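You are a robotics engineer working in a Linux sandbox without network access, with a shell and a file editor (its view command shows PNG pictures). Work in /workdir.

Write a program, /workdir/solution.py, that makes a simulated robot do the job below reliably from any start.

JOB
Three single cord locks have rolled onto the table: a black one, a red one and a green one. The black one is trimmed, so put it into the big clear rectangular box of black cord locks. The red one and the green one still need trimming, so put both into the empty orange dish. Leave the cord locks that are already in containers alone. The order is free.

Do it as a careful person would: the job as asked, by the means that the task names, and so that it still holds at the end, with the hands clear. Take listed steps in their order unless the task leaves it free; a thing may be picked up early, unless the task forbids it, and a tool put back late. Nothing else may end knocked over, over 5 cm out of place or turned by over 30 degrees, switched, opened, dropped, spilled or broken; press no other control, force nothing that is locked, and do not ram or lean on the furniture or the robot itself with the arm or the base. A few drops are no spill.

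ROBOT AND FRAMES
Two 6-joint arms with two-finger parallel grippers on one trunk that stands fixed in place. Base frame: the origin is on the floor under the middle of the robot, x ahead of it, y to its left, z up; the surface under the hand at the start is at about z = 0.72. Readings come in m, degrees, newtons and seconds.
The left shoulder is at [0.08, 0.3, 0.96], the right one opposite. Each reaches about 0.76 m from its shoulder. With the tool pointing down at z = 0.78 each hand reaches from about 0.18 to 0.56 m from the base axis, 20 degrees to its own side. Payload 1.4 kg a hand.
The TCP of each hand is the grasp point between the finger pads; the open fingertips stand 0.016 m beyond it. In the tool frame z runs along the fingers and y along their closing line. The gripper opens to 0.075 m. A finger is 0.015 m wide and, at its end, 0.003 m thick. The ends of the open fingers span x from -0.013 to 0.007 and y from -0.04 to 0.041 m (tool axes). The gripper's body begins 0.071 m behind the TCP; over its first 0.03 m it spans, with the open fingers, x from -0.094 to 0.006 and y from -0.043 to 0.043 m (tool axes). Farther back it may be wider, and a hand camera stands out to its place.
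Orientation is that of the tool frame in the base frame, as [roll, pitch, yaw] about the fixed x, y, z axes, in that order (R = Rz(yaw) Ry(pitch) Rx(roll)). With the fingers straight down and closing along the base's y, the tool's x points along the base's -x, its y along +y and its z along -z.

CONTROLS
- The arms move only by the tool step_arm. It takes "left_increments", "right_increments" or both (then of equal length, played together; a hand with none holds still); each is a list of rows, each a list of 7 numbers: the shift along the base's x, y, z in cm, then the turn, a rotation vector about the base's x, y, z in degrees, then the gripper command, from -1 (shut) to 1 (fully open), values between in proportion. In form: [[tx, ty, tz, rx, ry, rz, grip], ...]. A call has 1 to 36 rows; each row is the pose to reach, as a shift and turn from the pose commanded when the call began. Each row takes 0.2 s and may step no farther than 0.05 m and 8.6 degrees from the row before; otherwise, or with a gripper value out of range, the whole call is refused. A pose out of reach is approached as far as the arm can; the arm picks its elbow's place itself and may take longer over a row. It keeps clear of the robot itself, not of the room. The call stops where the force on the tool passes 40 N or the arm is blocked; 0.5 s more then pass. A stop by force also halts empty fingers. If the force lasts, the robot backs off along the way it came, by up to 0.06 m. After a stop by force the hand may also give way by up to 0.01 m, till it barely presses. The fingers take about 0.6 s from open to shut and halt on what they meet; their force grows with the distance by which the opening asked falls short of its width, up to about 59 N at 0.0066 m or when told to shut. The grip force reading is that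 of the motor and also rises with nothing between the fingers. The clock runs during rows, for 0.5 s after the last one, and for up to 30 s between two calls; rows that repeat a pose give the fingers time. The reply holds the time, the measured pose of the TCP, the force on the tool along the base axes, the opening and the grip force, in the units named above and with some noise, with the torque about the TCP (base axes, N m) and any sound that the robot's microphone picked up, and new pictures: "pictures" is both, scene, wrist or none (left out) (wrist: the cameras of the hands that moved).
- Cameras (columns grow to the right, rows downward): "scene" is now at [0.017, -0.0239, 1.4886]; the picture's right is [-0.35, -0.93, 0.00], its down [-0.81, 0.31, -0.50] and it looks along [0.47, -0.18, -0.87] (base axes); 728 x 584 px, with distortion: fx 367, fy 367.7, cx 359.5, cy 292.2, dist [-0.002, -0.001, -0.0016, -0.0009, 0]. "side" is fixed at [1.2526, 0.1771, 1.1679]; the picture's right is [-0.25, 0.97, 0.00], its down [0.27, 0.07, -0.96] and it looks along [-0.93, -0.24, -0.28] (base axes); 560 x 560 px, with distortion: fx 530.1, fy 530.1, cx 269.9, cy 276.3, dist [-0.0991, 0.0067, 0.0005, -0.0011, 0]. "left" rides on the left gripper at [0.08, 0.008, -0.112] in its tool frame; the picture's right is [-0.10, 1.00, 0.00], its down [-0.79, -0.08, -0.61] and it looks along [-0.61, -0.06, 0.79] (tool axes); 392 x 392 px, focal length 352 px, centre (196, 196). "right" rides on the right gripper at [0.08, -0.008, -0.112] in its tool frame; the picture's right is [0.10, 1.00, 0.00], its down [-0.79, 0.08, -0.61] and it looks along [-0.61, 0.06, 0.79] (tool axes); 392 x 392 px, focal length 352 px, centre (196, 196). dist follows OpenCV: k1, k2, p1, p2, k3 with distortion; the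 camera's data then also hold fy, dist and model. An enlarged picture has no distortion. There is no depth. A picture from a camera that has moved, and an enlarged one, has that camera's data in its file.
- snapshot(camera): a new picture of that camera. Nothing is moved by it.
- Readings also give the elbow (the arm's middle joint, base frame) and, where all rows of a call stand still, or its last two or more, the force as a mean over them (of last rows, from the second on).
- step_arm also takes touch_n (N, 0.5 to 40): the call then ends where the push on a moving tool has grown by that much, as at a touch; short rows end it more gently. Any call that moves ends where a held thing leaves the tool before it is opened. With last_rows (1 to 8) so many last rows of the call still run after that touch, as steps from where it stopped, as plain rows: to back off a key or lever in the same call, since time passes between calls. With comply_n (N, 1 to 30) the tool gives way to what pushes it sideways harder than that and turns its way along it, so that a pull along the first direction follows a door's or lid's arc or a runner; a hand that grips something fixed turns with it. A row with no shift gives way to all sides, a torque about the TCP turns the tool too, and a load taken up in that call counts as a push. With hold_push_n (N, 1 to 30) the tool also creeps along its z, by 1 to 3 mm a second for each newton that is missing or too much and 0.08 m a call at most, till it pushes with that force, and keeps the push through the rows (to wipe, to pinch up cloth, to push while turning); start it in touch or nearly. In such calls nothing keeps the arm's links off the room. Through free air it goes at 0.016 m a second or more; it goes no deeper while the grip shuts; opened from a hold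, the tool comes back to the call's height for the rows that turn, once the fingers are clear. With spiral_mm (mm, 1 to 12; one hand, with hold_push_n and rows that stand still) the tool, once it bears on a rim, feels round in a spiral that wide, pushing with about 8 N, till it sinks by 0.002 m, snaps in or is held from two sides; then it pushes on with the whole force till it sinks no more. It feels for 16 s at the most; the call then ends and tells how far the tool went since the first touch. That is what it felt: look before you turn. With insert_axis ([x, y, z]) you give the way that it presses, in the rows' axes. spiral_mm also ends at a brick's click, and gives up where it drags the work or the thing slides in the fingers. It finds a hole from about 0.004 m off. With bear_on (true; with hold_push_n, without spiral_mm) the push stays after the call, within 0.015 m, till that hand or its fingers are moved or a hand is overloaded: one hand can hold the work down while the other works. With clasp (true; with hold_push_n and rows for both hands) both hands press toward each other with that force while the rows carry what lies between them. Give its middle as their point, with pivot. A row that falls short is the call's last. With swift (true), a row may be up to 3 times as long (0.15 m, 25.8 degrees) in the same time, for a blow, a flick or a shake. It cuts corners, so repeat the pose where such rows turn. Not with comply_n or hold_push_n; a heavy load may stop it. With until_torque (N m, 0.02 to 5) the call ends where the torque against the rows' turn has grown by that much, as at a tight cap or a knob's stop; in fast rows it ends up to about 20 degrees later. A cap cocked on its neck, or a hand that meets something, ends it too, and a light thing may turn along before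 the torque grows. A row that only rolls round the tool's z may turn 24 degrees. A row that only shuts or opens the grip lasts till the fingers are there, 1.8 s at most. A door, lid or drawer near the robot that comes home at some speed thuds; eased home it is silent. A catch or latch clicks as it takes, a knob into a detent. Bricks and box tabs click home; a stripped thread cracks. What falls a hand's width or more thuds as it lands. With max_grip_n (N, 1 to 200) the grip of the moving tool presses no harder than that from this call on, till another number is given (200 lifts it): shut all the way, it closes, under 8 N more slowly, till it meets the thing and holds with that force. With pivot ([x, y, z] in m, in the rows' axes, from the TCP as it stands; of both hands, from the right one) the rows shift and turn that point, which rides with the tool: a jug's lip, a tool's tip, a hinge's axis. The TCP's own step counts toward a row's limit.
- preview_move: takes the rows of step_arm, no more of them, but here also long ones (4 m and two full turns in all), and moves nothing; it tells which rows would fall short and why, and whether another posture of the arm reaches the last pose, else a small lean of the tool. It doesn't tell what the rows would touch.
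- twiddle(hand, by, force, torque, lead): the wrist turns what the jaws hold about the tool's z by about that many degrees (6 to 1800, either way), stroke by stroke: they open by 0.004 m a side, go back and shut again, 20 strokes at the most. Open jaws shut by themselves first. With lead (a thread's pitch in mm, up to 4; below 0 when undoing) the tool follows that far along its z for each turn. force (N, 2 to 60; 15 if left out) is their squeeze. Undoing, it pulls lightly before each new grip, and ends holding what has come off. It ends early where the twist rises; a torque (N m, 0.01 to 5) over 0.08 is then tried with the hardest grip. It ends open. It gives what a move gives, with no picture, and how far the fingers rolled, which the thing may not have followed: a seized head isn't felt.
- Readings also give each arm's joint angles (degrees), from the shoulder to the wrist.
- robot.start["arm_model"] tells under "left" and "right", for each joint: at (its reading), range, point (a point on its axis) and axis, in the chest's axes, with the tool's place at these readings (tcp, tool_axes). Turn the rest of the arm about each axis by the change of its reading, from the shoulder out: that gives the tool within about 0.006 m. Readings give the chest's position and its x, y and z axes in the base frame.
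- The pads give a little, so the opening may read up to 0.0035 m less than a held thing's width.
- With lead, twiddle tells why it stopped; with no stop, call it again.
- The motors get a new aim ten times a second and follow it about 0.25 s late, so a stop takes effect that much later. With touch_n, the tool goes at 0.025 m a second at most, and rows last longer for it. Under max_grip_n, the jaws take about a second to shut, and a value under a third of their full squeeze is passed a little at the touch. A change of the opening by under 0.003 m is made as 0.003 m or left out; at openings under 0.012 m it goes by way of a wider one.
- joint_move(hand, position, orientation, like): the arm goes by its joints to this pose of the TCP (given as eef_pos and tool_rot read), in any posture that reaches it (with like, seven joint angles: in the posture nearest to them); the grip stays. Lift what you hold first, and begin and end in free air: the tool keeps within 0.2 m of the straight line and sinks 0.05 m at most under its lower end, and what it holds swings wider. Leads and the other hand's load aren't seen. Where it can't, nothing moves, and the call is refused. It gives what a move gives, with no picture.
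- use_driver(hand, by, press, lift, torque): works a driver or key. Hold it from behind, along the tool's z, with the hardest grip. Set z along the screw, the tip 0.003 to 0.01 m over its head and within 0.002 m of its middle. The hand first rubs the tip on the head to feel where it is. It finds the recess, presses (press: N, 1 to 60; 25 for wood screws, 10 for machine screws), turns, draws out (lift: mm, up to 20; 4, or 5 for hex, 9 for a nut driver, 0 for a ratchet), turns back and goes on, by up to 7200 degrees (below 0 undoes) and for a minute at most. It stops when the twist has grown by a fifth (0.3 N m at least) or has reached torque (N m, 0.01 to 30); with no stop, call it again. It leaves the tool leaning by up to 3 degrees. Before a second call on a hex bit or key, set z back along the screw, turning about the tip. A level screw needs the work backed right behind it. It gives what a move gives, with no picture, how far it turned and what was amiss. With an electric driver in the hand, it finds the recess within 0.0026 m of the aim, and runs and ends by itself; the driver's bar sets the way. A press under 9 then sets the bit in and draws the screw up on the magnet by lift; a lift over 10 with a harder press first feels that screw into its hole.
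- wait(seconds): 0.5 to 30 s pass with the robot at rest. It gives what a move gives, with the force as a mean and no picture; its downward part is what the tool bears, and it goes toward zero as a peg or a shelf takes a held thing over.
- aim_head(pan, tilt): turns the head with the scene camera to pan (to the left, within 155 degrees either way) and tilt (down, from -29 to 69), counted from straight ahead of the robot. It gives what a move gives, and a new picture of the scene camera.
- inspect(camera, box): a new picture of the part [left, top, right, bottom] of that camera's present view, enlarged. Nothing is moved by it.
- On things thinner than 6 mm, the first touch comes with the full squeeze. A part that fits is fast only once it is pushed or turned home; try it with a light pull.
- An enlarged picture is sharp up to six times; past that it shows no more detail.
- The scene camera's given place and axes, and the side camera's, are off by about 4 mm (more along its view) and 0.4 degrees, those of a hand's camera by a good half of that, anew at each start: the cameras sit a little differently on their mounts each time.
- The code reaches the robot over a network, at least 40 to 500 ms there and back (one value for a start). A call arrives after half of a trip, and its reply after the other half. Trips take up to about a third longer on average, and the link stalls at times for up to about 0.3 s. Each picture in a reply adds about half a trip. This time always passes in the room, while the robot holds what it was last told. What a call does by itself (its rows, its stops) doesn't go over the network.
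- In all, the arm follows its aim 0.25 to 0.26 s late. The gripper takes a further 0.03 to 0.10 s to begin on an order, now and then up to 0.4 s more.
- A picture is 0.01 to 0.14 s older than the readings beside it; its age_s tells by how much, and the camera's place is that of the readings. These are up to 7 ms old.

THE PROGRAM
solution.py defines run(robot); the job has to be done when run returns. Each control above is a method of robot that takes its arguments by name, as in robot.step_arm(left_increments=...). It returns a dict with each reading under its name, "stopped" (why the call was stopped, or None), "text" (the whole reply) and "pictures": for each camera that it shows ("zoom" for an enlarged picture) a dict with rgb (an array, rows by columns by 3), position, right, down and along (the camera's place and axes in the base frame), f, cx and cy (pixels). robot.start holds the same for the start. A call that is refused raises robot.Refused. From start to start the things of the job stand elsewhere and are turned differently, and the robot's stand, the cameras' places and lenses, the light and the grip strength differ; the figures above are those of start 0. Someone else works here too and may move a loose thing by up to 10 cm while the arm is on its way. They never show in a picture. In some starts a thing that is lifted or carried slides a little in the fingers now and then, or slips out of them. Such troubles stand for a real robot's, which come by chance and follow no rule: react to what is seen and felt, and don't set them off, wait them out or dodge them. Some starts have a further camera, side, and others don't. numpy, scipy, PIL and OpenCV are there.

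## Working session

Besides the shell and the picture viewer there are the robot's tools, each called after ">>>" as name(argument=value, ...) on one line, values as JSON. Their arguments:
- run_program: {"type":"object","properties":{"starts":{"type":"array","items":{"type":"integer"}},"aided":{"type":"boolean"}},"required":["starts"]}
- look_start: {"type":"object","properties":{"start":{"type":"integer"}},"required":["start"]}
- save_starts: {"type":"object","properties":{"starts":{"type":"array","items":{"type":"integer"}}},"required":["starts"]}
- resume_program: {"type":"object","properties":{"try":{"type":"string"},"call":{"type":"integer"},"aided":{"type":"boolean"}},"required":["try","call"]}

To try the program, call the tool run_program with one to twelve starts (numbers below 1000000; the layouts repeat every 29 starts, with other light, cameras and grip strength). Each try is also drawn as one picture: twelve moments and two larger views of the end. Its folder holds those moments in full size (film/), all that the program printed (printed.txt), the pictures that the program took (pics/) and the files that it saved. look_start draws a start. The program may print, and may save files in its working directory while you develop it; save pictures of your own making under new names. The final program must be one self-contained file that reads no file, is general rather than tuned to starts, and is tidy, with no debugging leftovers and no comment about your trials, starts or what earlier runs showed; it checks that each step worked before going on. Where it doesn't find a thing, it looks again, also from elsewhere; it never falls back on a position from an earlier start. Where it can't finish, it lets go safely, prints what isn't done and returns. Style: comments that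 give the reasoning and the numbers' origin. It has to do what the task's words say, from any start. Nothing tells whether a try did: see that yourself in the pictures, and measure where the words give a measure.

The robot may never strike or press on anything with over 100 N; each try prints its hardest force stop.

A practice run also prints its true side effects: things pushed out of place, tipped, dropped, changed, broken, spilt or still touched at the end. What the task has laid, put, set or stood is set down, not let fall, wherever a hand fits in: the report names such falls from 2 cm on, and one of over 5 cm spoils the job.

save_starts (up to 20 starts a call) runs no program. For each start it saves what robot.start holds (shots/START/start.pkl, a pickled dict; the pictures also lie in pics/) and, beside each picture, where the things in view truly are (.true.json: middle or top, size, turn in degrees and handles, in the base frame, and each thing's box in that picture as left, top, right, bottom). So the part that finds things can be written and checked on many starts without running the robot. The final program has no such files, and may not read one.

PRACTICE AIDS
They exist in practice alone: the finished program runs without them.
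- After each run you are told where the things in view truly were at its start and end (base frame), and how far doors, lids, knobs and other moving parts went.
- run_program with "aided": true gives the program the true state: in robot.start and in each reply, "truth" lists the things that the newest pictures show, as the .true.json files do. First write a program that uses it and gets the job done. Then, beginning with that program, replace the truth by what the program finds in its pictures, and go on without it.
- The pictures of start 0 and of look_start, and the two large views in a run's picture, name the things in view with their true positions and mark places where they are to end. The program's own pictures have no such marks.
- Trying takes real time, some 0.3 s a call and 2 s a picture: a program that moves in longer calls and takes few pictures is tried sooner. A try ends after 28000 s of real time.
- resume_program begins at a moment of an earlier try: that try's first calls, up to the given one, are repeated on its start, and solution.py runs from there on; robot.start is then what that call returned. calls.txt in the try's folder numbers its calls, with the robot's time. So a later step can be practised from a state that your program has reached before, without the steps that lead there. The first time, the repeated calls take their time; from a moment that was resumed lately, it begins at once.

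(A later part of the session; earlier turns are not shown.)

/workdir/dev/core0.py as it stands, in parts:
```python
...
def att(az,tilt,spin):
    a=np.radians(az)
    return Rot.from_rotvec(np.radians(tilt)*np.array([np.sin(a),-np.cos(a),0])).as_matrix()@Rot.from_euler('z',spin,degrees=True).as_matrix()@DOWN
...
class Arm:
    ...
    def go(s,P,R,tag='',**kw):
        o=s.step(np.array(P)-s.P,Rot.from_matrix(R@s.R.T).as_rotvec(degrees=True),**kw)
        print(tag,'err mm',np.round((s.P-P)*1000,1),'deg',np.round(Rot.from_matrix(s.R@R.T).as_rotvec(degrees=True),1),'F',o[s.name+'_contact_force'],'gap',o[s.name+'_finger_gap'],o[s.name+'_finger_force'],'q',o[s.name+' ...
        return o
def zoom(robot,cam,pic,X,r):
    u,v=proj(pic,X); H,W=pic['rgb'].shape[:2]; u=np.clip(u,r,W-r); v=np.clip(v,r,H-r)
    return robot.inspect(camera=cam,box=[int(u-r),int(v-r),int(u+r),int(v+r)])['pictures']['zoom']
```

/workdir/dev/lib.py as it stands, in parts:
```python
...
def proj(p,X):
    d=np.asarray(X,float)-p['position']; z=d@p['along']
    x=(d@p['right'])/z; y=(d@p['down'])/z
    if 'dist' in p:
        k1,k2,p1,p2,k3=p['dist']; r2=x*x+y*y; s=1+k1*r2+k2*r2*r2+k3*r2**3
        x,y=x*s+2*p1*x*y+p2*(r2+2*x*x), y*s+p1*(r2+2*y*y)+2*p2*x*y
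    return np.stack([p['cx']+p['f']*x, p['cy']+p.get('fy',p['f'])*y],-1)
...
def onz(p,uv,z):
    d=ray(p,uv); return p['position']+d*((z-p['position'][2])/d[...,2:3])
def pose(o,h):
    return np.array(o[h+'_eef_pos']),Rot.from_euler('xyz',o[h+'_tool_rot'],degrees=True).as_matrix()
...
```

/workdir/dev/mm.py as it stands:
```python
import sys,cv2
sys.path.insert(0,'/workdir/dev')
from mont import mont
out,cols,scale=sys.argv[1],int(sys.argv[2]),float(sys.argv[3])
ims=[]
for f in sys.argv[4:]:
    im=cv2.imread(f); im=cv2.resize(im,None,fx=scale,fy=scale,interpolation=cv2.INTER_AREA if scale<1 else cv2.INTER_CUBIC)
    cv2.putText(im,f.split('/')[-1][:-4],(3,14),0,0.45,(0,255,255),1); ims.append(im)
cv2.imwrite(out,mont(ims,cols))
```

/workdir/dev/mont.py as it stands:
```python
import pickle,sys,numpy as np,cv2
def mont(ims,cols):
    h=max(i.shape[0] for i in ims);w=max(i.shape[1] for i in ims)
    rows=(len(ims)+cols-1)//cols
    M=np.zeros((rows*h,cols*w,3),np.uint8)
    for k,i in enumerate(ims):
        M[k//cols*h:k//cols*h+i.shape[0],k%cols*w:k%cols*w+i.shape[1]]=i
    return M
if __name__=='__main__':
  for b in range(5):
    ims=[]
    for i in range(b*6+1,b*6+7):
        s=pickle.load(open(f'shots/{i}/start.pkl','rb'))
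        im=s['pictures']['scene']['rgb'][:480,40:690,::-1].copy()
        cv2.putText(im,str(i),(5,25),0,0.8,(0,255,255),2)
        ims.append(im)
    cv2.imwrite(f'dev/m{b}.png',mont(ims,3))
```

>>> run_program(starts=[10,39], aided=true)

```text
start 10: the program ran to its end; ended at 64 s after 63 calls; force stops 0; side effects: none; picture: runs/006_start10/film.png
truly, at the start (base frame, m): cord lock middle [0.555, 0.156, 0.726], turned -161.0 degrees; storage box middle [0.681, -0.124, 0.788], turned -94.0 degrees; cord lock middle [0.595, 0.103, 0.726], turned -69.0 degrees; plastic dish middle [0.337, 0.149, 0.739], turned -21.0 degrees; cord lock middle [0.613, 0.224, 0.726], turned -124.0 degrees; green cord lock plunger middle [0.609, 0.218, 0.726], slid to -0.0 (shut 0.0, open 0.003); kitchen scale tare button middle [0.509, -0.57, 0.739], slid to -0.0 (shut 0.0, open 0.002); kitchen scale middle [0.595, -0.515, 0.729], turned -90.0 degrees; power lead middle [0.451, 0.361, 0.547]; record key middle [0.512, 0.367, 0.561], slid to -0.0 (shut 0.0, open 0.001); power bank plug middle [0.377, 0.406, 0.548], turned 136.0 degrees; power bank key middle [0.369, 0.444, 0.561], slid to -0.0 (shut 0.0, open 0.001); carrying loop middle [0.44, 0.4, 0.535]; recorder plug middle [0.543, 0.34, 0.55], turned 156.0 degrees; recorder fan middle [0.54, 0.384, 0.553], turned to 0.0 degrees (shut 0.0, open 360.0); power bank middle [0.424, 0.471, 0.54], turned 136.0 degrees
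truly, at the end (base frame, m): cord lock middle [0.555, 0.156, 0.726], turned -161.0 degrees; storage box middle [0.681, -0.124, 0.788], turned -94.0 degrees; cord lock middle [0.595, 0.103, 0.726], turned -69.0 degrees; plastic dish middle [0.337, 0.149, 0.739], turned -21.0 degrees; cord lock middle [0.613, 0.224, 0.726], turned -124.0 degrees; black cord lock plunger middle [0.548, 0.154, 0.726], slid to -0.0 (shut 0.0, open 0.003); red cord lock plunger middle [0.598, 0.096, 0.726], slid to -0.0 (shut 0.0, open 0.003); green cord lock plunger middle [0.609, 0.218, 0.726], slid to -0.0 (shut 0.0, open 0.003); kitchen scale tare button middle [0.509, -0.57, 0.739], slid to -0.0 (shut 0.0, open 0.002); kitchen scale middle [0.595, -0.515, 0.729], turned -90.0 degrees; record key middle [0.512, 0.367, 0.561], slid to -0.0 (shut 0.0, open 0.001); power lead middle [0.451, 0.361, 0.547]; recorder fan middle [0.54, 0.384, 0.553], turned to 0.0 degrees (shut 0.0, open 360.0); data recorder middle [0.548, 0.383, 0.54], turned 156.0 degrees; sanding block middle [0.55, -0.665, 0.735], turned -178.0 degrees; carrying loop middle [0.44, 0.4, 0.535]
truly, parts that move: green cord lock plunger slides from 0 (shut) to 3 (open) mm: -0 at the start, -0 to -0 on the way, -0 at the end; kitchen scale tare button slides from 0 (shut) to 2 (open) mm: -0 at the start, -0 to -0 on the way, -0 at the end; record key slides from 0 (shut) to 1 (open) mm: -0 at the start, -0 to -0 on the way, -0 at the end; power bank key slides from 0 (shut) to 1 (open) mm: -0 at the start, -0 to -0 on the way, -0 at the end; recorder fan turns from 0 (shut) to 360 (open) degrees: 0 at the start, 0 to 0 on the way, 0 at the end; black cord lock plunger slides from 0 (shut) to 3 (open) mm: -0 at the start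, -0 to -0 on the way, -0 at the end; red cord lock plunger slides from 0 (shut) to 3 (open) mm: -0 at the start, -0 to -0 on the way, -0 at the end
.4  0.1] F [-12.0, 2.9, 0.0] gap 0.0751 0.0 q [16.2, 50.6, 0.0, 69.5, 35.4, 96.8, 14.8] 
fix err mm [ 1.6 -0.4  1. ] deg [-0.1 -0.4  0.1] F [-6.8, 2.2, 0.3] gap 0.0751 0.0 q [16.2, 50.8, 0.0, 69.0, 35.7, 96.8, 14.8] 
go  err mm [ -1.4   2.2 -12.5] deg [0.3 1.9 0.4] F [3.3, -1.9, -0.5] gap 0.0751 0.0 q [16.3, 49.5, 0.0, 77.1, 21.6, 99.3, 14.0] 
fix err mm [0.8 0.9 2.9] deg [ 0.1 -0.3  0.2] F [1.8, 0.0, -0.1] gap 0.0751 0.1 q [16.5, 47.0, 0.0, 78.8, 20.0, 99.5, 13.7] 
fix err mm [0.3 0.5 1.4] deg [ 0.1 -0.5 -0. ] F [4.8, -1.8, -1.0] gap 0.0751 0.1 q [16.5, 46.9, 0.0, 79.4, 19.3, 99.5, 13.5] 
go  err mm [-3.6 -6.3  6.6] deg [-0.4 -0.1 -0.9] F [-12.8, 2.9, 1.6] gap 0.0751 0.1 q [16.1, 52.0, 0.0, 71.2, 12.6, 100.5, 11.1] 
fix err mm [0.2 1.2 1.2] deg [ 0.  -0.2  0.1] F [-8.6, 2.4, 1.0] gap 0.0751 0.0 q [15.4, 53.0, 0.0, 70.7, 12.1, 101.0, 11.1] 
fix err mm [3.3 0.5 2. ] deg [ 0.1 -0.4  0.2] F [-1.7, 0.2, 0.2] gap 0.0751 0.0 q [15.5, 53.7, 0.0, 69.4, 12.7, 101.2, 11.1] 
go  err mm [ 2.   0.7 -8.1] deg [ 0.4 -0.1  0.7] F [5.7, -2.0, -1.1] gap 0.0751 0.0 q [9.5, 46.2, 0.0, 83.1, 16.1, 84.7, -8.3] 
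fix err mm [-0.5  0.5 -2.5] deg [ 0.1  0.2 -0.2] F [4.7, -1.5, -1.6] gap 0.0751 0.2 q [9.4, 45.3, 0.0, 83.2, 17.2, 83.9, -9.0] 
fix err mm [-2.3  0.8 -1.7] deg [ 0.1  0.6 -0.2] F [8.0, -2.7, -1.8] gap 0.0751 0.1 q [9.4, 45.1, 0.0, 83.2, 17.9, 83.9, -8.9] 
go  err mm [-1.1  5.1 -3.9] deg [ 0.1  0.4 -0.8] F [9.1, -2.1, -0.4] gap 0.0751 0.0 q [15.3, 67.6, 0.0, 23.4, 89.4, 90.0, 14.5] 
fix err mm [ 6.8 -2.1 12. ] deg [-0.9 -3.2  0.1] F [0.6, 0.2, 2.0] gap 0.0751 0.0 q [15.8, 65.3, 0.0, 23.7, 87.6, 90.0, 15.9] 
fix err mm [-2.4 -0.1  1.6] deg [-0.2 -0.8 -0. ] F [-2.5, 1.3, -1.5] gap 0.0751 0.0 q [15.9, 64.1, 0.0, 28.9, 86.2, 90.0, 15.9] 
(1, 0, 0) [ 2.  -0.5  3.1]
(1, 0, 0) [0.5 0.  0.7]
(1, 0, 0) [0.2 0.1 0.4]
(1, 0, 0) [0.1 0.  0. ]
(-1, 0, 0) [ 0.   0.  -0.1]
(-1, 0, 0) [-0.9 -0.1 -1. ]
(-1, 0, 0) [-0.3 -0.4  0.1]
(-1, 0, 0) [-0.8  0.4 -1.6]
(-1, 0, 0) [-1.5  0.2 -3. ]
(0, 1, 0) [-0.8  1.5  0.7]
(0, 1, 0) [ 1.3 -1.2  2.1]
(0, 1, 0) [-0.6  0.6 -0.6]
(0, 1, 0) [-0.2  1.2 -1.7]
(0, -1, 0) [ 0.2 -0.8  0.2]
(0, -1, 0) [0.1 0.  0. ]
(0, -1, 0) [-0.6 -0.9  0.2]
(0, -1, 0) [ 0.6 -0.4  0.9]
(0, -1, 0) [ 0.  -0.3  0. ]
(0, 0, -1) [ 0.4  0.  -0.4]
(0, 0, -1) [ 0.  -0.3 -0.1]
(0, 0, -1) [ 0.2  0.1 -1.2]
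(0, 0, -1) [-0.1 -0.1 -1.5]
(0, 0, 1) [-0.1  0.2 -0.2]
(0, 0, 1) [-0.1 -0.5  0.2]
(0, 0, 1) [-0.8 -0.3  1.4]
(0, 0, 1) [0.  0.4 0.9]
(0, 0, 1) [0.4 0.  1.6]
(0, 0, 1) [ 0.  -0.1  1.4]

start 39: the program ran to its end; ended at 62 s after 63 calls; force stops 0; side effects: none; picture: runs/006_start39/film.png
truly, at the start (base frame, m): cord lock middle [0.555, 0.156, 0.726], turned -161.0 degrees; storage box middle [0.681, -0.124, 0.788], turned -94.0 degrees; cord lock middle [0.595, 0.103, 0.726], turned -69.0 degrees; plastic dish middle [0.337, 0.149, 0.739], turned -21.0 degrees; cord lock middle [0.613, 0.224, 0.726], turned -124.0 degrees; black cord lock plunger middle [0.548, 0.154, 0.726], slid to -0.0 (shut 0.0, open 0.003); green cord lock plunger middle [0.609, 0.218, 0.726], slid to -0.0 (shut 0.0, open 0.003); kitchen scale tare button middle [0.509, -0.57, 0.739], slid to -0.0 (shut 0.0, open 0.002); kitchen scale middle [0.595, -0.515, 0.729], turned -90.0 degrees; power lead middle [0.451, 0.361, 0.547]; record key middle [0.512, 0.367, 0.561], slid to -0.0 (shut 0.0, open 0.001); power bank plug middle [0.377, 0.406, 0.548], turned 136.0 degrees; power bank key middle [0.369, 0.444, 0.561], slid to -0.0 (shut 0.0, open 0.001); carrying loop middle [0.44, 0.4, 0.535]; recorder plug middle [0.543, 0.34, 0.55], turned 156.0 degrees; recorder fan middle [0.54, 0.384, 0.553], turned to 0.0 degrees (shut 0.0, open 360.0)
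truly, at the end (base frame, m): cord lock middle [0.555, 0.156, 0.726], turned -161.0 degrees; storage box middle [0.681, -0.124, 0.788], turned -94.0 degrees; cord lock middle [0.595, 0.103, 0.726], turned -69.0 degrees; plastic dish middle [0.337, 0.149, 0.739], turned -21.0 degrees; cord lock middle [0.613, 0.224, 0.726], turned -124.0 degrees; black cord lock plunger middle [0.548, 0.154, 0.726], slid to -0.0 (shut 0.0, open 0.003); red cord lock plunger middle [0.598, 0.096, 0.726], slid to -0.0 (shut 0.0, open 0.003); green cord lock plunger middle [0.609, 0.218, 0.726], slid to -0.0 (shut 0.0, open 0.003); kitchen scale tare button middle [0.509, -0.57, 0.739], slid to -0.0 (shut 0.0, open 0.002); kitchen scale middle [0.595, -0.515, 0.729], turned -90.0 degrees; recorder plug middle [0.543, 0.34, 0.55], turned 156.0 degrees; record key middle [0.512, 0.367, 0.561], slid to -0.0 (shut 0.0, open 0.001); power lead middle [0.451, 0.361, 0.547]; recorder fan middle [0.54, 0.384, 0.553], turned to 0.0 degrees (shut 0.0, open 360.0); data recorder middle [0.548, 0.383, 0.54], turned 156.0 degrees; sanding block middle [0.55, -0.665, 0.735], turned -178.0 degrees
truly, parts that move: black cord lock plunger slides from 0 (shut) to 3 (open) mm: -0 at the start, -0 to -0 on the way, -0 at the end; green cord lock plunger slides from 0 (shut) to 3 (open) mm: -0 at the start, -0 to -0 on the way, -0 at the end; kitchen scale tare button slides from 0 (shut) to 2 (open) mm: -0 at the start, -0 to -0 on the way, -0 at the end; record key slides from 0 (shut) to 1 (open) mm: -0 at the start, -0 to -0 on the way, -0 at the end; power bank key slides from 0 (shut) to 1 (open) mm: -0 at the start, -0 to -0 on the way, -0 at the end; recorder fan turns from 0 (shut) to 360 (open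) degrees: 0 at the start, 0 to 0 on the way, 0 at the end; red cord lock plunger slides from 0 (shut) to 3 (open) mm: -0 at the start, -0 to -0 on the way, -0 at the end
[-10.8, 3.2, 0.9] gap 0.0749 0.1 q [16.2, 50.7, 0.0, 69.4, 35.7, 96.6, 14.8] 
fix err mm [ 0.7 -0.2  0.2] deg [-0.3 -0.2 -0. ] F [-5.7, 1.2, 0.2] gap 0.0749 0.0 q [16.2, 50.7, 0.0, 69.3, 35.7, 96.6, 14.8] 
go  err mm [ -0.9   2.5 -11.6] deg [0.7 1.4 0.4] F [9.8, -2.7, -2.4] gap 0.0749 0.1 q [16.4, 49.1, 0.0, 77.7, 20.8, 99.6, 13.7] 
fix err mm [1.4 1.1 1.5] deg [ 0.2 -0.4 -0. ] F [10.1, -3.0, -1.3] gap 0.0749 0.0 q [16.5, 47.2, 0.0, 78.9, 19.7, 99.6, 13.4] 
fix err mm [ 0.1  1.4 -0.6] deg [ 0.2 -0.1  0. ] F [-0.3, 0.9, -1.2] gap 0.0749 0.1 q [16.4, 47.3, 0.0, 79.1, 19.7, 99.5, 13.5] 
go  err mm [-1.4 -5.5  8.2] deg [-0.6 -0.3 -0.2] F [-7.9, 2.1, -0.5] gap 0.0749 0.1 q [15.9, 52.3, 0.0, 70.6, 12.8, 100.7, 11.6] 
fix err mm [0.9 0.5 1.8] deg [-0.1 -0.3  0. ] F [1.8, -1.6, -0.2] gap 0.0749 0.2 q [15.4, 53.1, 0.0, 70.4, 12.2, 100.9, 11.1] 
fix err mm [1.6 0.1 2.2] deg [-0.1 -0.6  0. ] F [-7.3, 1.4, 1.7] gap 0.0749 0.0 q [15.5, 53.2, 0.0, 70.4, 11.9, 100.9, 11.0] 
go  err mm [  1.4   0.8 -10.5] deg [0.9 0.1 0.3] F [7.3, -2.7, -1.5] gap 0.0749 0.0 q [9.7, 46.4, 0.0, 83.1, 16.2, 85.0, -8.7] 
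fix err mm [-1.4  1.2 -1.4] deg [ 0.2  0.5 -0. ] F [5.3, -1.5, -2.6] gap 0.0749 0.1 q [9.4, 45.1, 0.0, 83.1, 17.7, 84.0, -8.8] 
fix err mm [-1.4  0.3 -1. ] deg [-0.1  0.4 -0.2] F [0.2, 0.0, -1.5] gap 0.0749 0.1 q [9.4, 45.1, 0.0, 83.1, 17.6, 83.7, -8.8] 
go  err mm [0.2 4.9 4.6] deg [-0.2 -0.6 -0.5] F [3.7, -0.2, 1.9] gap 0.0749 0.0 q [15.3, 66.5, 0.0, 23.4, 89.4, 90.0, 14.7] 
fix err mm [ 3.4 -1.6  3.8] deg [-0.5 -1.8 -0.2] F [4.6, -1.5, 1.3] gap 0.0749 0.0 q [15.9, 66.1, 0.0, 24.3, 87.7, 90.0, 15.7] 
fix err mm [-0.7 -0.3 -2.7] deg [-0.2 -0.7 -0.2] F [-0.1, 0.5, -1.0] gap 0.0749 0.1 q [15.9, 65.4, 0.0, 27.4, 86.5, 90.0, 15.6] 
(1, 0, 0) [ 0.   0.  -0.2]
(1, 0, 0) [ 2.3 -0.6  3.5]
(1, 0, 0) [0.3 0.  0.1]
(1, 0, 0) [ 0.4 -0.5 -0.1]
(-1, 0, 0) [0.  0.  0.1]
(-1, 0, 0) [-2.1  0.7 -3.5]
(-1, 0, 0) [ 0.7 -0.5  1.1]
(-1, 0, 0) [-1.5  0.2 -2.1]
(-1, 0, 0) [0.3 0.2 1.4]
(0, 1, 0) [-0.1  0.1  0. ]
(0, 1, 0) [ 0.   0.3 -0.1]
(0, 1, 0) [-0.1  0.2 -0.1]
(0, 1, 0) [-0.1  1.5 -0.2]
(0, -1, 0) [-0.5 -0.5  1.1]
(0, -1, 0) [-0.2 -0.7  0.1]
(0, -1, 0) [-0.3  0.   0. ]
(0, -1, 0) [ 0.4 -0.9  0.8]
(0, -1, 0) [ 1.4 -1.1  2.6]
(0, 0, -1) [-1.2  0.3 -3.2]
(0, 0, -1) [-0.2  0.2 -1. ]
(0, 0, -1) [ 0.2 -0.1 -0.4]
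(0, 0, -1) [ 0.2 -0.1  0.1]
(0, 0, 1) [ 0.  -0.1  0.1]
(0, 0, 1) [ 0.3 -0.2  0.6]
(0, 0, 1) [-0.1  0.   0.5]
(0, 0, 1) [-0.2 -0.1  0.2]
(0, 0, 1) [ 0.1 -0.1  0.1]
(0, 0, 1) [-0.3  0.2  1.1]
```

```bash
cd /workdir; cat > dev/an1.py <<'E'
import sys; sys.path.insert(0,'dev')
from lib import *; from mont import mont
from scipy.optimize import least_squares
D=pickle.load(open(sys.argv[1]+'/log.pkl','rb'))
ims=[o['pictures']['left']['rgb'][...,::-1].copy() for o in D['views']]
locks=[t['centre'] for t in D['start']['truth'] if t['name']=='cord lock']
for im,o in zip(ims,D['views']):
    for l in locks:
        u=proj(o['pictures']['left'],l); cv2.drawMarker(im,(int(u[0]),int(u[1])),(255,255,0),0,8)
cv2.imwrite('dev/a.png',mont(ims,4))
print([t for t in D['views'][0]['truth']][:3])
E
python3 dev/an1.py runs/006_start10
```

```text
[{'name': 'cord lock', 'centre': [0.555, 0.156, 0.726], 'size': [0.016, 0.016, 0.013], 'yaw': -161.0, 'tilt': 0, 'foot_top_z': [0.72, 0.733]}, {'name': 'storage box', 'centre': [0.681, -0.124, 0.788], 'size': [0.313, 0.285, 0.136], 'yaw': -94.0, 'tilt': 0, 'foot_top_z': [0.72, 0.855]}, {'name': 'cord lock', 'centre': [0.595, 0.103, 0.726], 'size': [0.016, 0.016, 0.013], 'yaw': -69.0, 'tilt': 0, 'foot_top_z': [0.72, 0.733]}]
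```

View /workdir/dev/a.png

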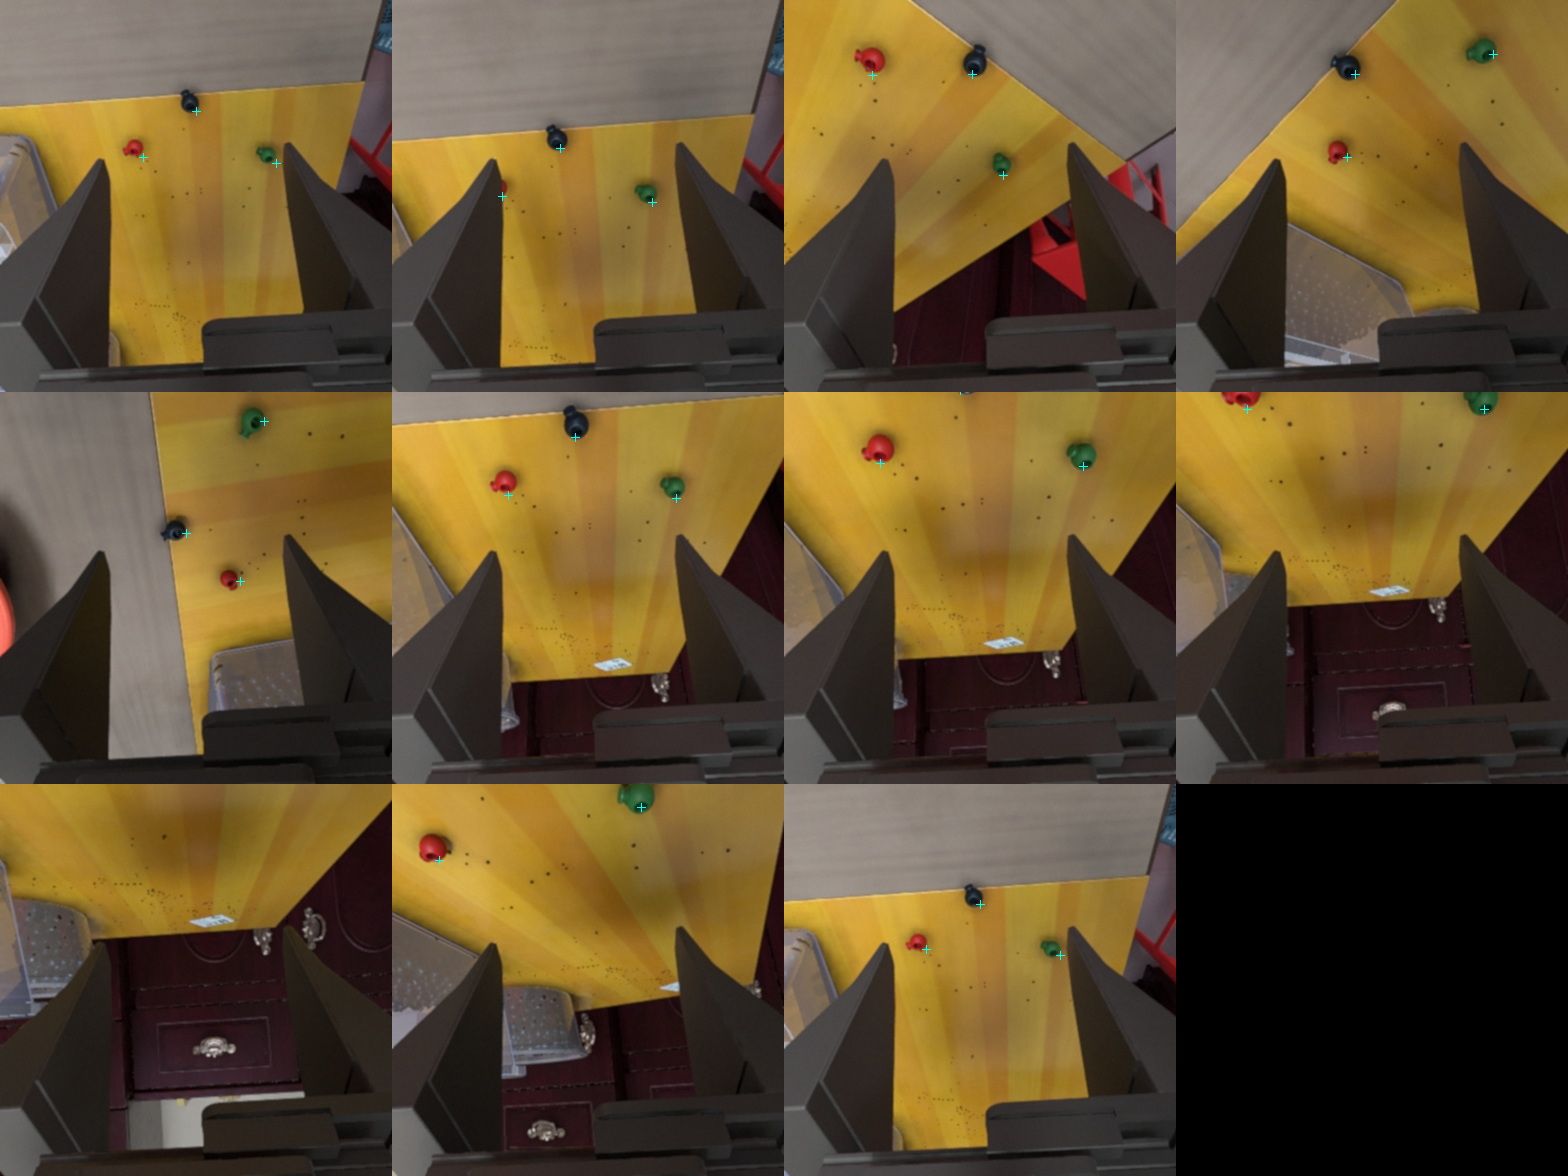

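```bash
cd /workdir; cat > dev/an1.py <<'E'
import sys; sys.path.insert(0,'dev')
from lib import *; from mont import mont
from scipy.optimize import least_squares
from scipy import ndimage as ni
from scipy.spatial import cKDTree
np.set_printoptions(suppress=True,linewidth=150)
def specks(p,s):
    im=p['rgb'].astype(np.float32); g=np.log(im[...,0]+im[...,1]+10)
    d=cv2.GaussianBlur(g,(0,0),s*2.5)-cv2.GaussianBlur(g,(0,0),s)
    b=cv2.medianBlur(p['rgb'],11).astype(float); yel=ni.binary_erosion((b[...,1]>1.6*b[...,2])&(b[...,0]>b[...,1])&(b[...,1]>0.55*b[...,0])&(b[...,0]>70),iterations=5)
    pk=(d==ni.maximum_filter(d,5))&(d>0.03)&yel; v,u=np.nonzero(pk)
    du=(d[v,u+1]-d[v,u-1])/2/(2*d[v,u]-d[v,u+1]-d[v,u-1]); dv=(d[v+1,u]-d[v-1,u])/2/(2*d[v,u]-d[v+1,u]-d[v-1,u])
    return np.c_[u+du,v+dv]+PIX
PIX=0.5
def lockpix(p,X,r=25):
    u=proj(p,X); im=p['rgb'].astype(float); H,W=im.shape[:2]
    if not(12<u[0]<W-12 and 24<u[1]<H-12): return None
    R,G,B=im[...,0],im[...,1],im[...,2]
    m=((R>2*G)&(R>40))|((G>1.15*R)&(G>1.1*B))|((B>R*1.1)&(R<60))
    dt=ni.distance_transform_edt(ni.binary_fill_holes(ni.binary_closing(m,iterations=2))); yy,xx=np.mgrid[:H,:W]; dt[np.hypot(xx-u[0],yy-u[1])>r]=0
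    if dt.max()<5: return None
    return np.array(ni.center_of_mass(np.maximum(dt-0.7*dt.max(),0)))[::-1]+PIX
def moved(p,x,c):
    Q=Rot.from_rotvec(x[:3],degrees=True).as_matrix(); q=dict(p)
    for k in('right','down','along'): q[k]=Q@p[k]
    q['position']=c+Q@(p['position']-c)+x[3:]/1000; return q
def solve(D,hand='left'):
    locks=np.array([t['centre'] for t in D['start']['truth'] if t['name']=='cord lock'])
    sc=D['scene'][0]; uv=np.array([lockpix(sc,l) for l in locks])
    x=least_squares(lambda x:np.r_[(proj(moved(sc,x,sc['position']),locks)-uv).ravel(),x[:3]/.4,x[3:]/4],np.zeros(6)).x
    print('scene',x.round(2)); S=np.vstack([onz(moved(z,x,z['position']),specks(z,s),0.7203) for z,s in zip(D['scene'][:1],(2.,))])
    out=[]
    for o in D['views']:
        p=o['pictures'][hand]; P,R=pose(o,hand); sp=specks(p,1.0)
        L=[(l,lockpix(p,l)) for l in locks]; L=[l for l in L if l[1] is not None]
        if not L: continue
        LX=np.array([l[0] for l in L]); LU=np.array([l[1] for l in L]); A,B=LX,LU; x=np.zeros(6)
        for it,th in enumerate((8,6,4,3,2,2,1.5)):
            r=least_squares(lambda x:np.r_[(proj(moved(p,x,P),A)-B).ravel(),x[:3]/6,x[3:]/12],x,loss='soft_l1'); x=r.x
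            d,i=cKDTree(proj(moved(p,x,P),S)).query(sp); A=np.vstack([LX,S[i[d<th]]]); B=np.vstack([LU,sp[d<th]])
        print(len(A),np.std(r.fun).round(2),'rot base',x[:3].round(1),'tool',(R.T@x[:3]).round(1),'dTCP',x[3:].round(1),'tool',(R.T@x[3:]).round(1),o[hand+'_joint angles'])
for r in sys.argv[1:]: solve(pickle.load(open(r+'/log.pkl','rb')))
E
python3 dev/an1.py runs/006_start10 runs/006_start39
```

```text
scene [-0.18 -0.22 -0.29  4.24 -0.73 -2.22]
19 0.22 rot base [ 1.1 -3.4  1.9] tool [-1.1 -3.4 -1.9] dTCP [-3.3  0.3  0.3] tool [ 3.3  0.3 -0.4] [15.7, 65.0, 0.0, 25.5, 88.0, 90.0, 15.7]
18 0.22 rot base [ 1.3 -3.2  1.7] tool [-1.3 -3.2 -1.7] dTCP [-2.3 -2.2  1.5] tool [ 2.3 -2.2 -1.5] [13.6, 62.8, 0.0, 41.1, 76.3, 90.1, 13.7]
21 0.24 rot base [ 1.1 -3.   2.2] tool [ 0.8 -3.2 -2. ] dTCP [-0.8 -1.   2.1] tool [ 0.9 -0.5 -2.2] [12.8, 53.5, 0.0, 58.3, 58.8, 92.2, 52.7]
17 0.27 rot base [ 0.4 -3.2  2.2] tool [-2.7 -1.9 -2.1] dTCP [-1.7 -0.4  3. ] tool [ 0.6 -1.1 -3.3] [18.9, 63.1, 0.0, 40.1, 67.5, 93.3, -21.6]
15 0.32 rot base [ 0.2 -3.4  1.8] tool [-3.4  0.5 -1.7] dTCP [-1.6 -1.6  4.8] tool [-1.5 -0.7 -5. ] [17.3, 49.7, 0.0, 65.7, 55.1, 93.1, -73.0]
20 0.22 rot base [ 0.4 -3.2  2.2] tool [-1.1 -3.2 -1.9] dTCP [-2.  -2.9  4.3] tool [ 0.4 -2.9 -4.7] [16.7, 46.7, 0.0, 70.8, 43.2, 95.8, 15.7]
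20 0.26 rot base [ 0.1 -3.2  2.4] tool [-1.1 -3.2 -2.1] dTCP [-2.3 -3.2  5. ] tool [-0.1 -3.2 -5.5] [16.2, 50.8, 0.0, 69.0, 35.7, 96.8, 14.8]
19 0.27 rot base [ 0.2 -2.5  2.5] tool [-2.3 -2.3 -1.5] dTCP [-3.1 -1.1  5.3] tool [-0.9 -2.1 -5.8] [9.4, 45.1, 0.0, 83.2, 17.9, 83.9, -8.9]
19 0.22 rot base [ 1.1 -3.2  1.9] tool [-1.1 -3.2 -1.9] dTCP [-3.5  0.6 -0.2] tool [3.5 0.6 0.1] [15.9, 64.1, 0.0, 28.9, 86.2, 90.0, 15.9]
scene [-0.19 -0.46 -0.05  4.1  -0.8   0.09]
19 0.21 rot base [ 1.3 -3.6  1.6] tool [-1.3 -3.6 -1.6] dTCP [-5.3 -0.2 -0.5] tool [ 5.3 -0.2  0.3] [15.8, 64.7, 0.0, 26.5, 87.4, 90.0, 15.9]
17 0.19 rot base [ 1.3 -3.5  1.4] tool [-1.3 -3.5 -1.4] dTCP [-3.8 -3.2  0.5] tool [ 3.8 -3.2 -0.5] [13.7, 62.7, 0.0, 41.2, 76.3, 90.0, 13.6]
21 0.25 rot base [ 1.2 -3.2  1.9] tool [ 0.9 -3.4 -1.6] dTCP [-1.2 -2.   2. ] tool [ 1.9 -1.  -2.2] [12.8, 53.2, 0.0, 58.2, 58.4, 92.3, 52.9]
17 0.26 rot base [ 0.5 -3.5  1.9] tool [-2.9 -2.2 -1.8] dTCP [-4.2 -0.7  2.9] tool [ 2.3 -2.9 -3.5] [18.8, 62.9, 0.0, 41.1, 66.8, 93.2, -21.7]
15 0.31 rot base [ 0.4 -3.4  1.6] tool [-3.4  0.7 -1.5] dTCP [-3.8 -0.6  5.5] tool [-0.6 -2.8 -6.1] [17.3, 50.0, 0.0, 66.0, 54.6, 93.0, -73.0]
20 0.25 rot base [ 0.5 -3.4  1.9] tool [-1.1 -3.4 -1.6] dTCP [-3.6 -4.5  3.8] tool [ 2.  -4.5 -4.9] [16.7, 47.0, 0.0, 70.3, 43.2, 95.8, 15.9]
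20 0.26 rot base [ 0.1 -3.3  2. ] tool [-0.9 -3.3 -1.7] dTCP [-4.2 -4.7  4.9] tool [ 1.7 -4.7 -6.2] [16.2, 50.7, 0.0, 69.3, 35.7, 96.6, 14.8]
19 0.24 rot base [ 0.3 -2.7  2.3] tool [-2.3 -2.5 -1.2] dTCP [-4.9 -2.6  5.5] tool [-0.1 -4.2 -6.6] [9.4, 45.1, 0.0, 83.1, 17.6, 83.7, -8.8]
19 0.2 rot base [ 1.2 -3.5  1.6] tool [-1.3 -3.5 -1.6] dTCP [-5.4 -0.4 -0.5] tool [ 5.4 -0.4  0.4] [15.9, 65.4, 0.0, 27.4, 86.5, 90.0, 15.6]
```

```bash
cd /workdir; cat > dev/e2.py <<'E'
import sys
def run(robot):
    sys.stdout=open('out.txt','w')
    s=robot.start; T=s['truth']; locks=[t for t in T if t['name']=='cord lock']
    box=[t for t in T if t['name']=='storage box'][0]; sc=s['pictures']['scene']
    D=dict(start=s,scene=[zoom(robot,'scene',sc,l['centre'],30) for l in locks],views=[])
    A=Arm(robot,'left'); B=Arm(robot,'right')
    x,y,_=locks[1]['centre']
    for P,t,g in [((x-.01,y,.79),0,1),((x-.01,y,.76),0,0),((x-.015,y,.76),30,0),((x-.02,y,.755),42,0)]:
        R=att(0,t,0); A.go(P,R,'go ',grip=g); o=A.go(P,R,'fix',pictures='wrist')
        D['views'].append((o,zoom(robot,'left',o['pictures']['left'],locks[1]['centre'],50),zoom(robot,'left',o['pictures']['left'],A.P+A.R[:,2]*.016,110)))
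    A.go((x-.02,y,.79),att(0,0,0),'up',grip=-.2)
    for tn in (2,4,8):
        A.go((x+.05,y,.77),att(0,0,0),'go'); A.go((x+.05,y,.77),att(0,0,0),'go')
        o=A.go((x+.05,y,.725),att(0,0,0),'touch%d'%tn,touch_n=tn,speed=0.004); print(A.P,o['text'][:200].replace('\n',' '))
        o=robot.wait(seconds=0.5); print(o['left_eef_pos'],o['left_contact_force'])
    A.go((x,y+.1,.85),att(0,0,0),'up')
    bx,by,_=box['centre']
    B.go((.42,-.28,.93),att(0,10,90),'up',grip=-1)
    for dx,dy in [(0,0),(-.03,.02),(0.03,-.03),(.007,.007),(-.05,-.03)]:
        R=att(20,14,100)
        B.go((bx+dx,by+dy,.9 if (dx,dy)==(0,0) else .81),R,'go'); B.go((bx+dx,by+dy,.80),R,'go');B.go((bx+dx,by+dy,.80),R,'go')
        o=B.go((bx+dx,by+dy,.735),R,'touch',touch_n=5,speed=0.004,pictures='both' if dx==0 else 'none'); print(B.P)
        B.go((bx+dx,by+dy,.81),R,'up')
    B.go((bx+dx,by+dy,.91),R,'up')
    pickle.dump(D,open('log.pkl','wb')); sys.stdout.flush()
E
cat dev/core0.py dev/e2.py > solution.py
```

```text
(no output)
```

>>> run_program(starts=[16], aided=true)

```text
start 16: the program ran to its end; ended at 66 s after 60 calls; force stops 0; side effects: none; picture: runs/007_start16/film.png
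truly, at the start (base frame, m): cord lock middle [0.611, 0.173, 0.726], turned -109.0 degrees; storage box middle [0.561, -0.096, 0.788], turned -85.0 degrees; cord lock middle [0.462, 0.167, 0.726], turned -120.0 degrees; plastic dish middle [0.288, 0.01, 0.739], turned 180.0 degrees; cord lock middle [0.365, 0.234, 0.726], turned 94.0 degrees; green cord lock plunger middle [0.365, 0.241, 0.726], slid to -0.0 (shut 0.0, open 0.003); red cord lock plunger middle [0.458, 0.161, 0.726], slid to -0.0 (shut 0.0, open 0.003); power bank plug middle [0.377, 0.356, 0.548], turned 136.0 degrees; power lead middle [0.451, 0.311, 0.547]; record key middle [0.512, 0.317, 0.561], slid to -0.0 (shut 0.0, open 0.001); carrying loop middle [0.44, 0.35, 0.535]; kitchen scale middle [0.595, -0.565, 0.729], turned -90.0 degrees; recorder fan middle [0.54, 0.334, 0.553], turned to 0.0 degrees (shut 0.0, open 360.0); power bank middle [0.424, 0.421, 0.54], turned 136.0 degrees; recorder plug middle [0.543, 0.29, 0.55], turned 156.0 degrees; data recorder middle [0.548, 0.333, 0.54], turned 156.0 degrees
truly, at the end (base frame, m): cord lock middle [0.611, 0.173, 0.726], turned -109.0 degrees; storage box middle [0.561, -0.096, 0.788], turned -85.0 degrees; cord lock middle [0.462, 0.167, 0.726], turned -120.0 degrees; plastic dish middle [0.288, 0.01, 0.739], turned 180.0 degrees; cord lock middle [0.365, 0.234, 0.726], turned 94.0 degrees; green cord lock plunger middle [0.365, 0.241, 0.726], slid to -0.0 (shut 0.0, open 0.003); red cord lock plunger middle [0.458, 0.161, 0.726], slid to -0.0 (shut 0.0, open 0.003); black cord lock plunger middle [0.609, 0.166, 0.726], slid to -0.0 (shut 0.0, open 0.003); power lead middle [0.451, 0.311, 0.547]; recorder fan middle [0.54, 0.334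, 0.553], turned to 0.0 degrees (shut 0.0, open 360.0); carrying loop middle [0.44, 0.35, 0.535]; power bank plug middle [0.377, 0.356, 0.548], turned 136.0 degrees; data recorder middle [0.548, 0.333, 0.54], turned 156.0 degrees; power bank middle [0.424, 0.421, 0.54], turned 136.0 degrees; round tub middle [0.883, -0.098, 0.774], turned -180.0 degrees; cardboard carton middle [0.465, 0.385, 0.46], turned -159.0 degrees
truly, parts that move: green cord lock plunger slides from 0 (shut) to 3 (open) mm: -0 at the start, -0 to -0 on the way, -0 at the end; red cord lock plunger slides from 0 (shut) to 3 (open) mm: -0 at the start, -0 to -0 on the way, -0 at the end; record key slides from 0 (shut) to 1 (open) mm: -0 at the start, -0 to -0 on the way, -0 at the end; recorder fan turns from 0 (shut) to 360 (open) degrees: 0 at the start, 0 to 0 on the way, 0 at the end; black cord lock plunger slides from 0 (shut) to 3 (open) mm: -0 at the start, -0 to -0 on the way, -0 at the end
```

```bash
cd /workdir; r=$(ls -d runs/*start16|tail -1); cut -d'q' -f1 $r/out.txt | cut -c1-200; grep -c . $r/out.txt; grep touch $r/out.txt | sed 's/.*\] //' | head -4;  python3 dev/mm.py dev/a.png 4 0.8 $(ls $r/pics/*zoom.png | tail -8) $(ls $r/pics/*right.png | tail -1) $(ls $r/pics/*scene.png | tail -1)
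```

```text
go  err mm [-1.   2.2  3.1] deg [ 0.  -0.  -0.3] F [-8.2, 4.3, 1.1] gap 0.0749 0.0 
fix err mm [0.5 0.6 0. ] deg [-0.1 -0.1  0.1] F [-5.2, 2.4, 1.8] gap 0.0749 0.1 
go  err mm [ 3.4 -1.3  2.5] deg [-0.3 -0.8 -0. ] F [3.9, 0.3, 3.3] gap 0.038 0.0 
fix err mm [ 0.8 -0.7 -0.5] deg [-0.1 -0.2 -0. ] F [2.4, 0.2, 0.2] gap 0.038 0.1 
go  err mm [-4.9  0.3 -9.6] deg [0.5 2.  0.5] F [6.0, -1.7, -3.8] gap 0.038 0.1 
fix err mm [-0.2 -0.5  0.4] deg [-0.2 -0.1  0.3] F [2.9, -2.0, -2.3] gap 0.038 0.1 
go  err mm [ 0.4  0.4 -0.5] deg [ 0.1 -0.1 -0.2] F [3.0, -1.1, -3.0] gap 0.038 0.0 
fix err mm [0.3 0.1 0.3] deg [-0.  -0.1 -0.2] F [1.2, 0.4, -1.2] gap 0.038 0.1 
up err mm [-0.9 -1.7  7.3] deg [ 0.1 -1.3  0.1] F [-6.4, 2.5, 0.2] gap 0.03 0.1 
go err mm [ 0.9 -1.1  1.3] deg [-0.   0.1  0.3] F [-12.9, 3.1, 1.5] gap 0.03 0.1 
go err mm [ 1.7 -1.   1. ] deg [-0.  -0.1  0. ] F [-0.9, -0.2, 0.7] gap 0.03 0.0 
touch2 err mm [-1.  -0.5 45.2] deg [ 0.2  0.7 -0. ] F [-7.2, 2.5, 0.2] gap 0.03 0.1 
[0.511  0.1665 0.7702] time: 19.7 left_eef_pos: [0.511, 0.1665, 0.7702] left_tool_rot: [179.8, -0.7, -180.0] left_contact_force: [-7.2, 2.5, 0.2] left_wrist_tor
[0.5112, 0.1667, 0.7704] [-0.8, -0.3, -0.5]
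go err mm [ 0.8 -0.2 -1.3] deg [ 0.1  0.2 -0.4] F [11.0, -4.8, -2.1] gap 0.03 0.1 
go err mm [-0.6  1.  -3. ] deg [-0.2  0.5 -0.2] F [6.9, -1.3, -1.4] gap 0.03 0.0 
touch4 err mm [-0.1  0.4 40.4] deg [-0.2  0.2 -0.3] F [5.4, -1.8, 0.2] gap 0.03 0.1 
[0.5119 0.1674 0.7654] time: 23.9 left_eef_pos: [0.5119, 0.1674, 0.7654] left_tool_rot: [-179.8, -0.2, 179.7] left_contact_force: [5.4, -1.8, 0.2] left_wrist_tor
[0.5115, 0.1682, 0.763] [4.8, -2.3, -0.5]
go err mm [-0.8  1.4 -6.1] deg [ 0.2  0.1 -0. ] F [12.6, -3.4, -2.5] gap 0.03 0.0 
go err mm [-2.1  1.4 -2.7] deg [ 0.2  0.5 -0. ] F [-0.7, 0.1, -2.3] gap 0.03 0.2 
touch8 err mm [-1.6  1.  41.2] deg [ 0.1  0.2 -0. ] F [4.6, -2.5, 0.2] gap 0.03 0.1 
[0.5104 0.168  0.7662] time: 28.3 left_eef_pos: [0.5104, 0.168, 0.7662] left_tool_rot: [179.9, -0.2, 180.0] left_contact_force: [4.6, -2.5, 0.2] left_wrist_tor
[0.5104, 0.168, 0.7662] [4.4, -1.4, -0.2]
up err mm [ 1.3 -0.7 -3.4] deg [0.3 0.4 0.2] F [7.8, -0.8, -1.2] gap 0.03 0.0 
up err mm [ 0.3 -1.8 -1.8] deg [-0.3  0.5 -0.6] F [1.4, -0.4, 0.4] gap 0.0 37.8 
go err mm [0.4 0.1 6.4] deg [ 0.4 -0.9  0.5] F [-12.5, -6.6, -2.7] gap 0.0 38.1 
go err mm [1.6 0.9 2.3] deg [0.1 0.  0.4] F [-5.1, -2.4, 1.7] gap 0.0 37.7 
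go err mm [ 0.4  1.4 -1. ] deg [ 0.1 -0.1 -0.1] F [-1.6, -1.0, 0.8] gap 0.0 38.2 
touch err mm [ 0.4  1.  65.6] deg [ 0.1  0.1 -0.1] F [4.3, 2.5, 0.5] gap 0.0 38.1 
[ 0.5614 -0.095   0.8006]
up err mm [-3.3 -0.6 -9.8] deg [-0.4  0.8 -0.1] F [4.6, 2.8, -0.9] gap 0.0 37.9 
go err mm [-0.3 -1.1  1.8] deg [0.1 0.3 0.3] F [7.0, 4.6, -1.1] gap 0.0 38.1 
go err mm [1.2 0.6 8.4] deg [ 0.1 -0.7 -0. ] F [-4.6, -3.5, 0.1] gap 0.0 38.1 
go err mm [0.9 0.9 3.1] deg [ 0.1 -0.5 -0.2] F [-1.0, -1.2, 0.6] gap 0.0 37.7 
touch err mm [ 0.8  0.6 66.9] deg [ 0.1 -0.4 -0.2] F [2.7, 0.4, -0.5] gap 0.0 37.9 
[ 0.5318 -0.0754  0.8019]
up err mm [-2.8 -1.8 -4.7] deg [-0.7  0.8 -0.3] F [-6.2, -4.2, -1.3] gap 0.0 38.0 
go err mm [ 1.7  2.3 10.8] deg [ 0.5 -1.  -0.1] F [-13.2, -5.4, -0.5] gap 0.0 38.4 
go err mm [1.8 1.3 2.8] deg [ 0.2 -0.7  0.1] F [-12.7, -4.9, 1.1] gap 0.0 38.0 
go err mm [-0.5 -0.2 -1.7] deg [-0.2  0.3  0. ] F [-10.8, -3.5, 0.6] gap 0.0 38.5 
touch err mm [ 0.1  0.8 56.3] deg [-0.2  0.3  0. ] F [0.3, -0.7, -0.9] gap 0.0 38.0 
[ 0.5911 -0.1252  0.7913]
up err mm [ -3.1  -0.8 -10.3] deg [-0.5  1.1  0.1] F [8.3, 3.4, -2.7] gap 0.0 37.7 
go err mm [2.8 1.1 3.7] deg [ 0.6 -0.5  0.4] F [7.4, 3.2, -0.9] gap 0.0 37.7 
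go err mm [2.  1.  8.2] deg [ 0.3 -0.8 -0.1] F [3.9, 2.4, 1.8] gap 0.0 37.9 
go err mm [-1.3 -1.   1.5] deg [-0.2 -0.1 -0.1] F [-9.1, -5.1, 0.6] gap 0.0 38.0 
touch err mm [-1.  -1.3 66.4] deg [-0.1 -0.1 -0.2] F [-0.3, -0.5, -0.8] gap 0.0 38.3 
[ 0.567  -0.0903  0.8014]
up err mm [-0.9 -0.6 -0.3] deg [-0.2  0.2 -0.1] F [-8.6, -4.7, 0.2] gap 0.0 38.0 
go err mm [-0.4  2.7 -4.2] deg [-0.5  0.5 -0.2] F [9.1, 5.1, -1.7] gap 0.0 38.1 
go err mm [-1.5 -2.1 -0.9] deg [0.1 0.1 0. ] F [5.8, 3.0, -1.1] gap 0.0 37.9 
go err mm [-1.2 -1.8 -0.7] deg [-0. -0.  0.] F [-4.8, -2.6, -1.2] gap 0.0 38.2 
touch err mm [-0.7 -1.1 64.2] deg [ 0.  -0.1  0. ] F [-1.4, -0.5, 0.1] gap 0.0 38.4 
[ 0.5103 -0.1271  0.7992]
up err mm [-4.7 -2.8 -9.1] deg [-0.5  1.   0.1] F [-1.1, -0.5, -2.1] gap 0.0 38.4 
up err mm [ 3.3  1.1 -0.3] deg [ 0.1 -0.2  0.1] F [5.8, 2.8, -0.3] gap 0.0 38.0 
57
stopped in row 2 (left hand): the force on the tool changed by as much as was asked; the commanded pose now lies on the row's line, as far along as the tool got
stopped in row 2 (left hand): the force on the tool changed by as much as was asked; the commanded pose now lies on the row's line, as far along as the tool got
stopped in row 2 (left hand): the force on the tool changed by as much as was asked; the commanded pose now lies on the row's line, as far along as the tool got
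stopped in row 2 (right hand): the force on the tool changed by as much as was asked; the commanded pose now lies on the row's line, as far along as the tool got
```

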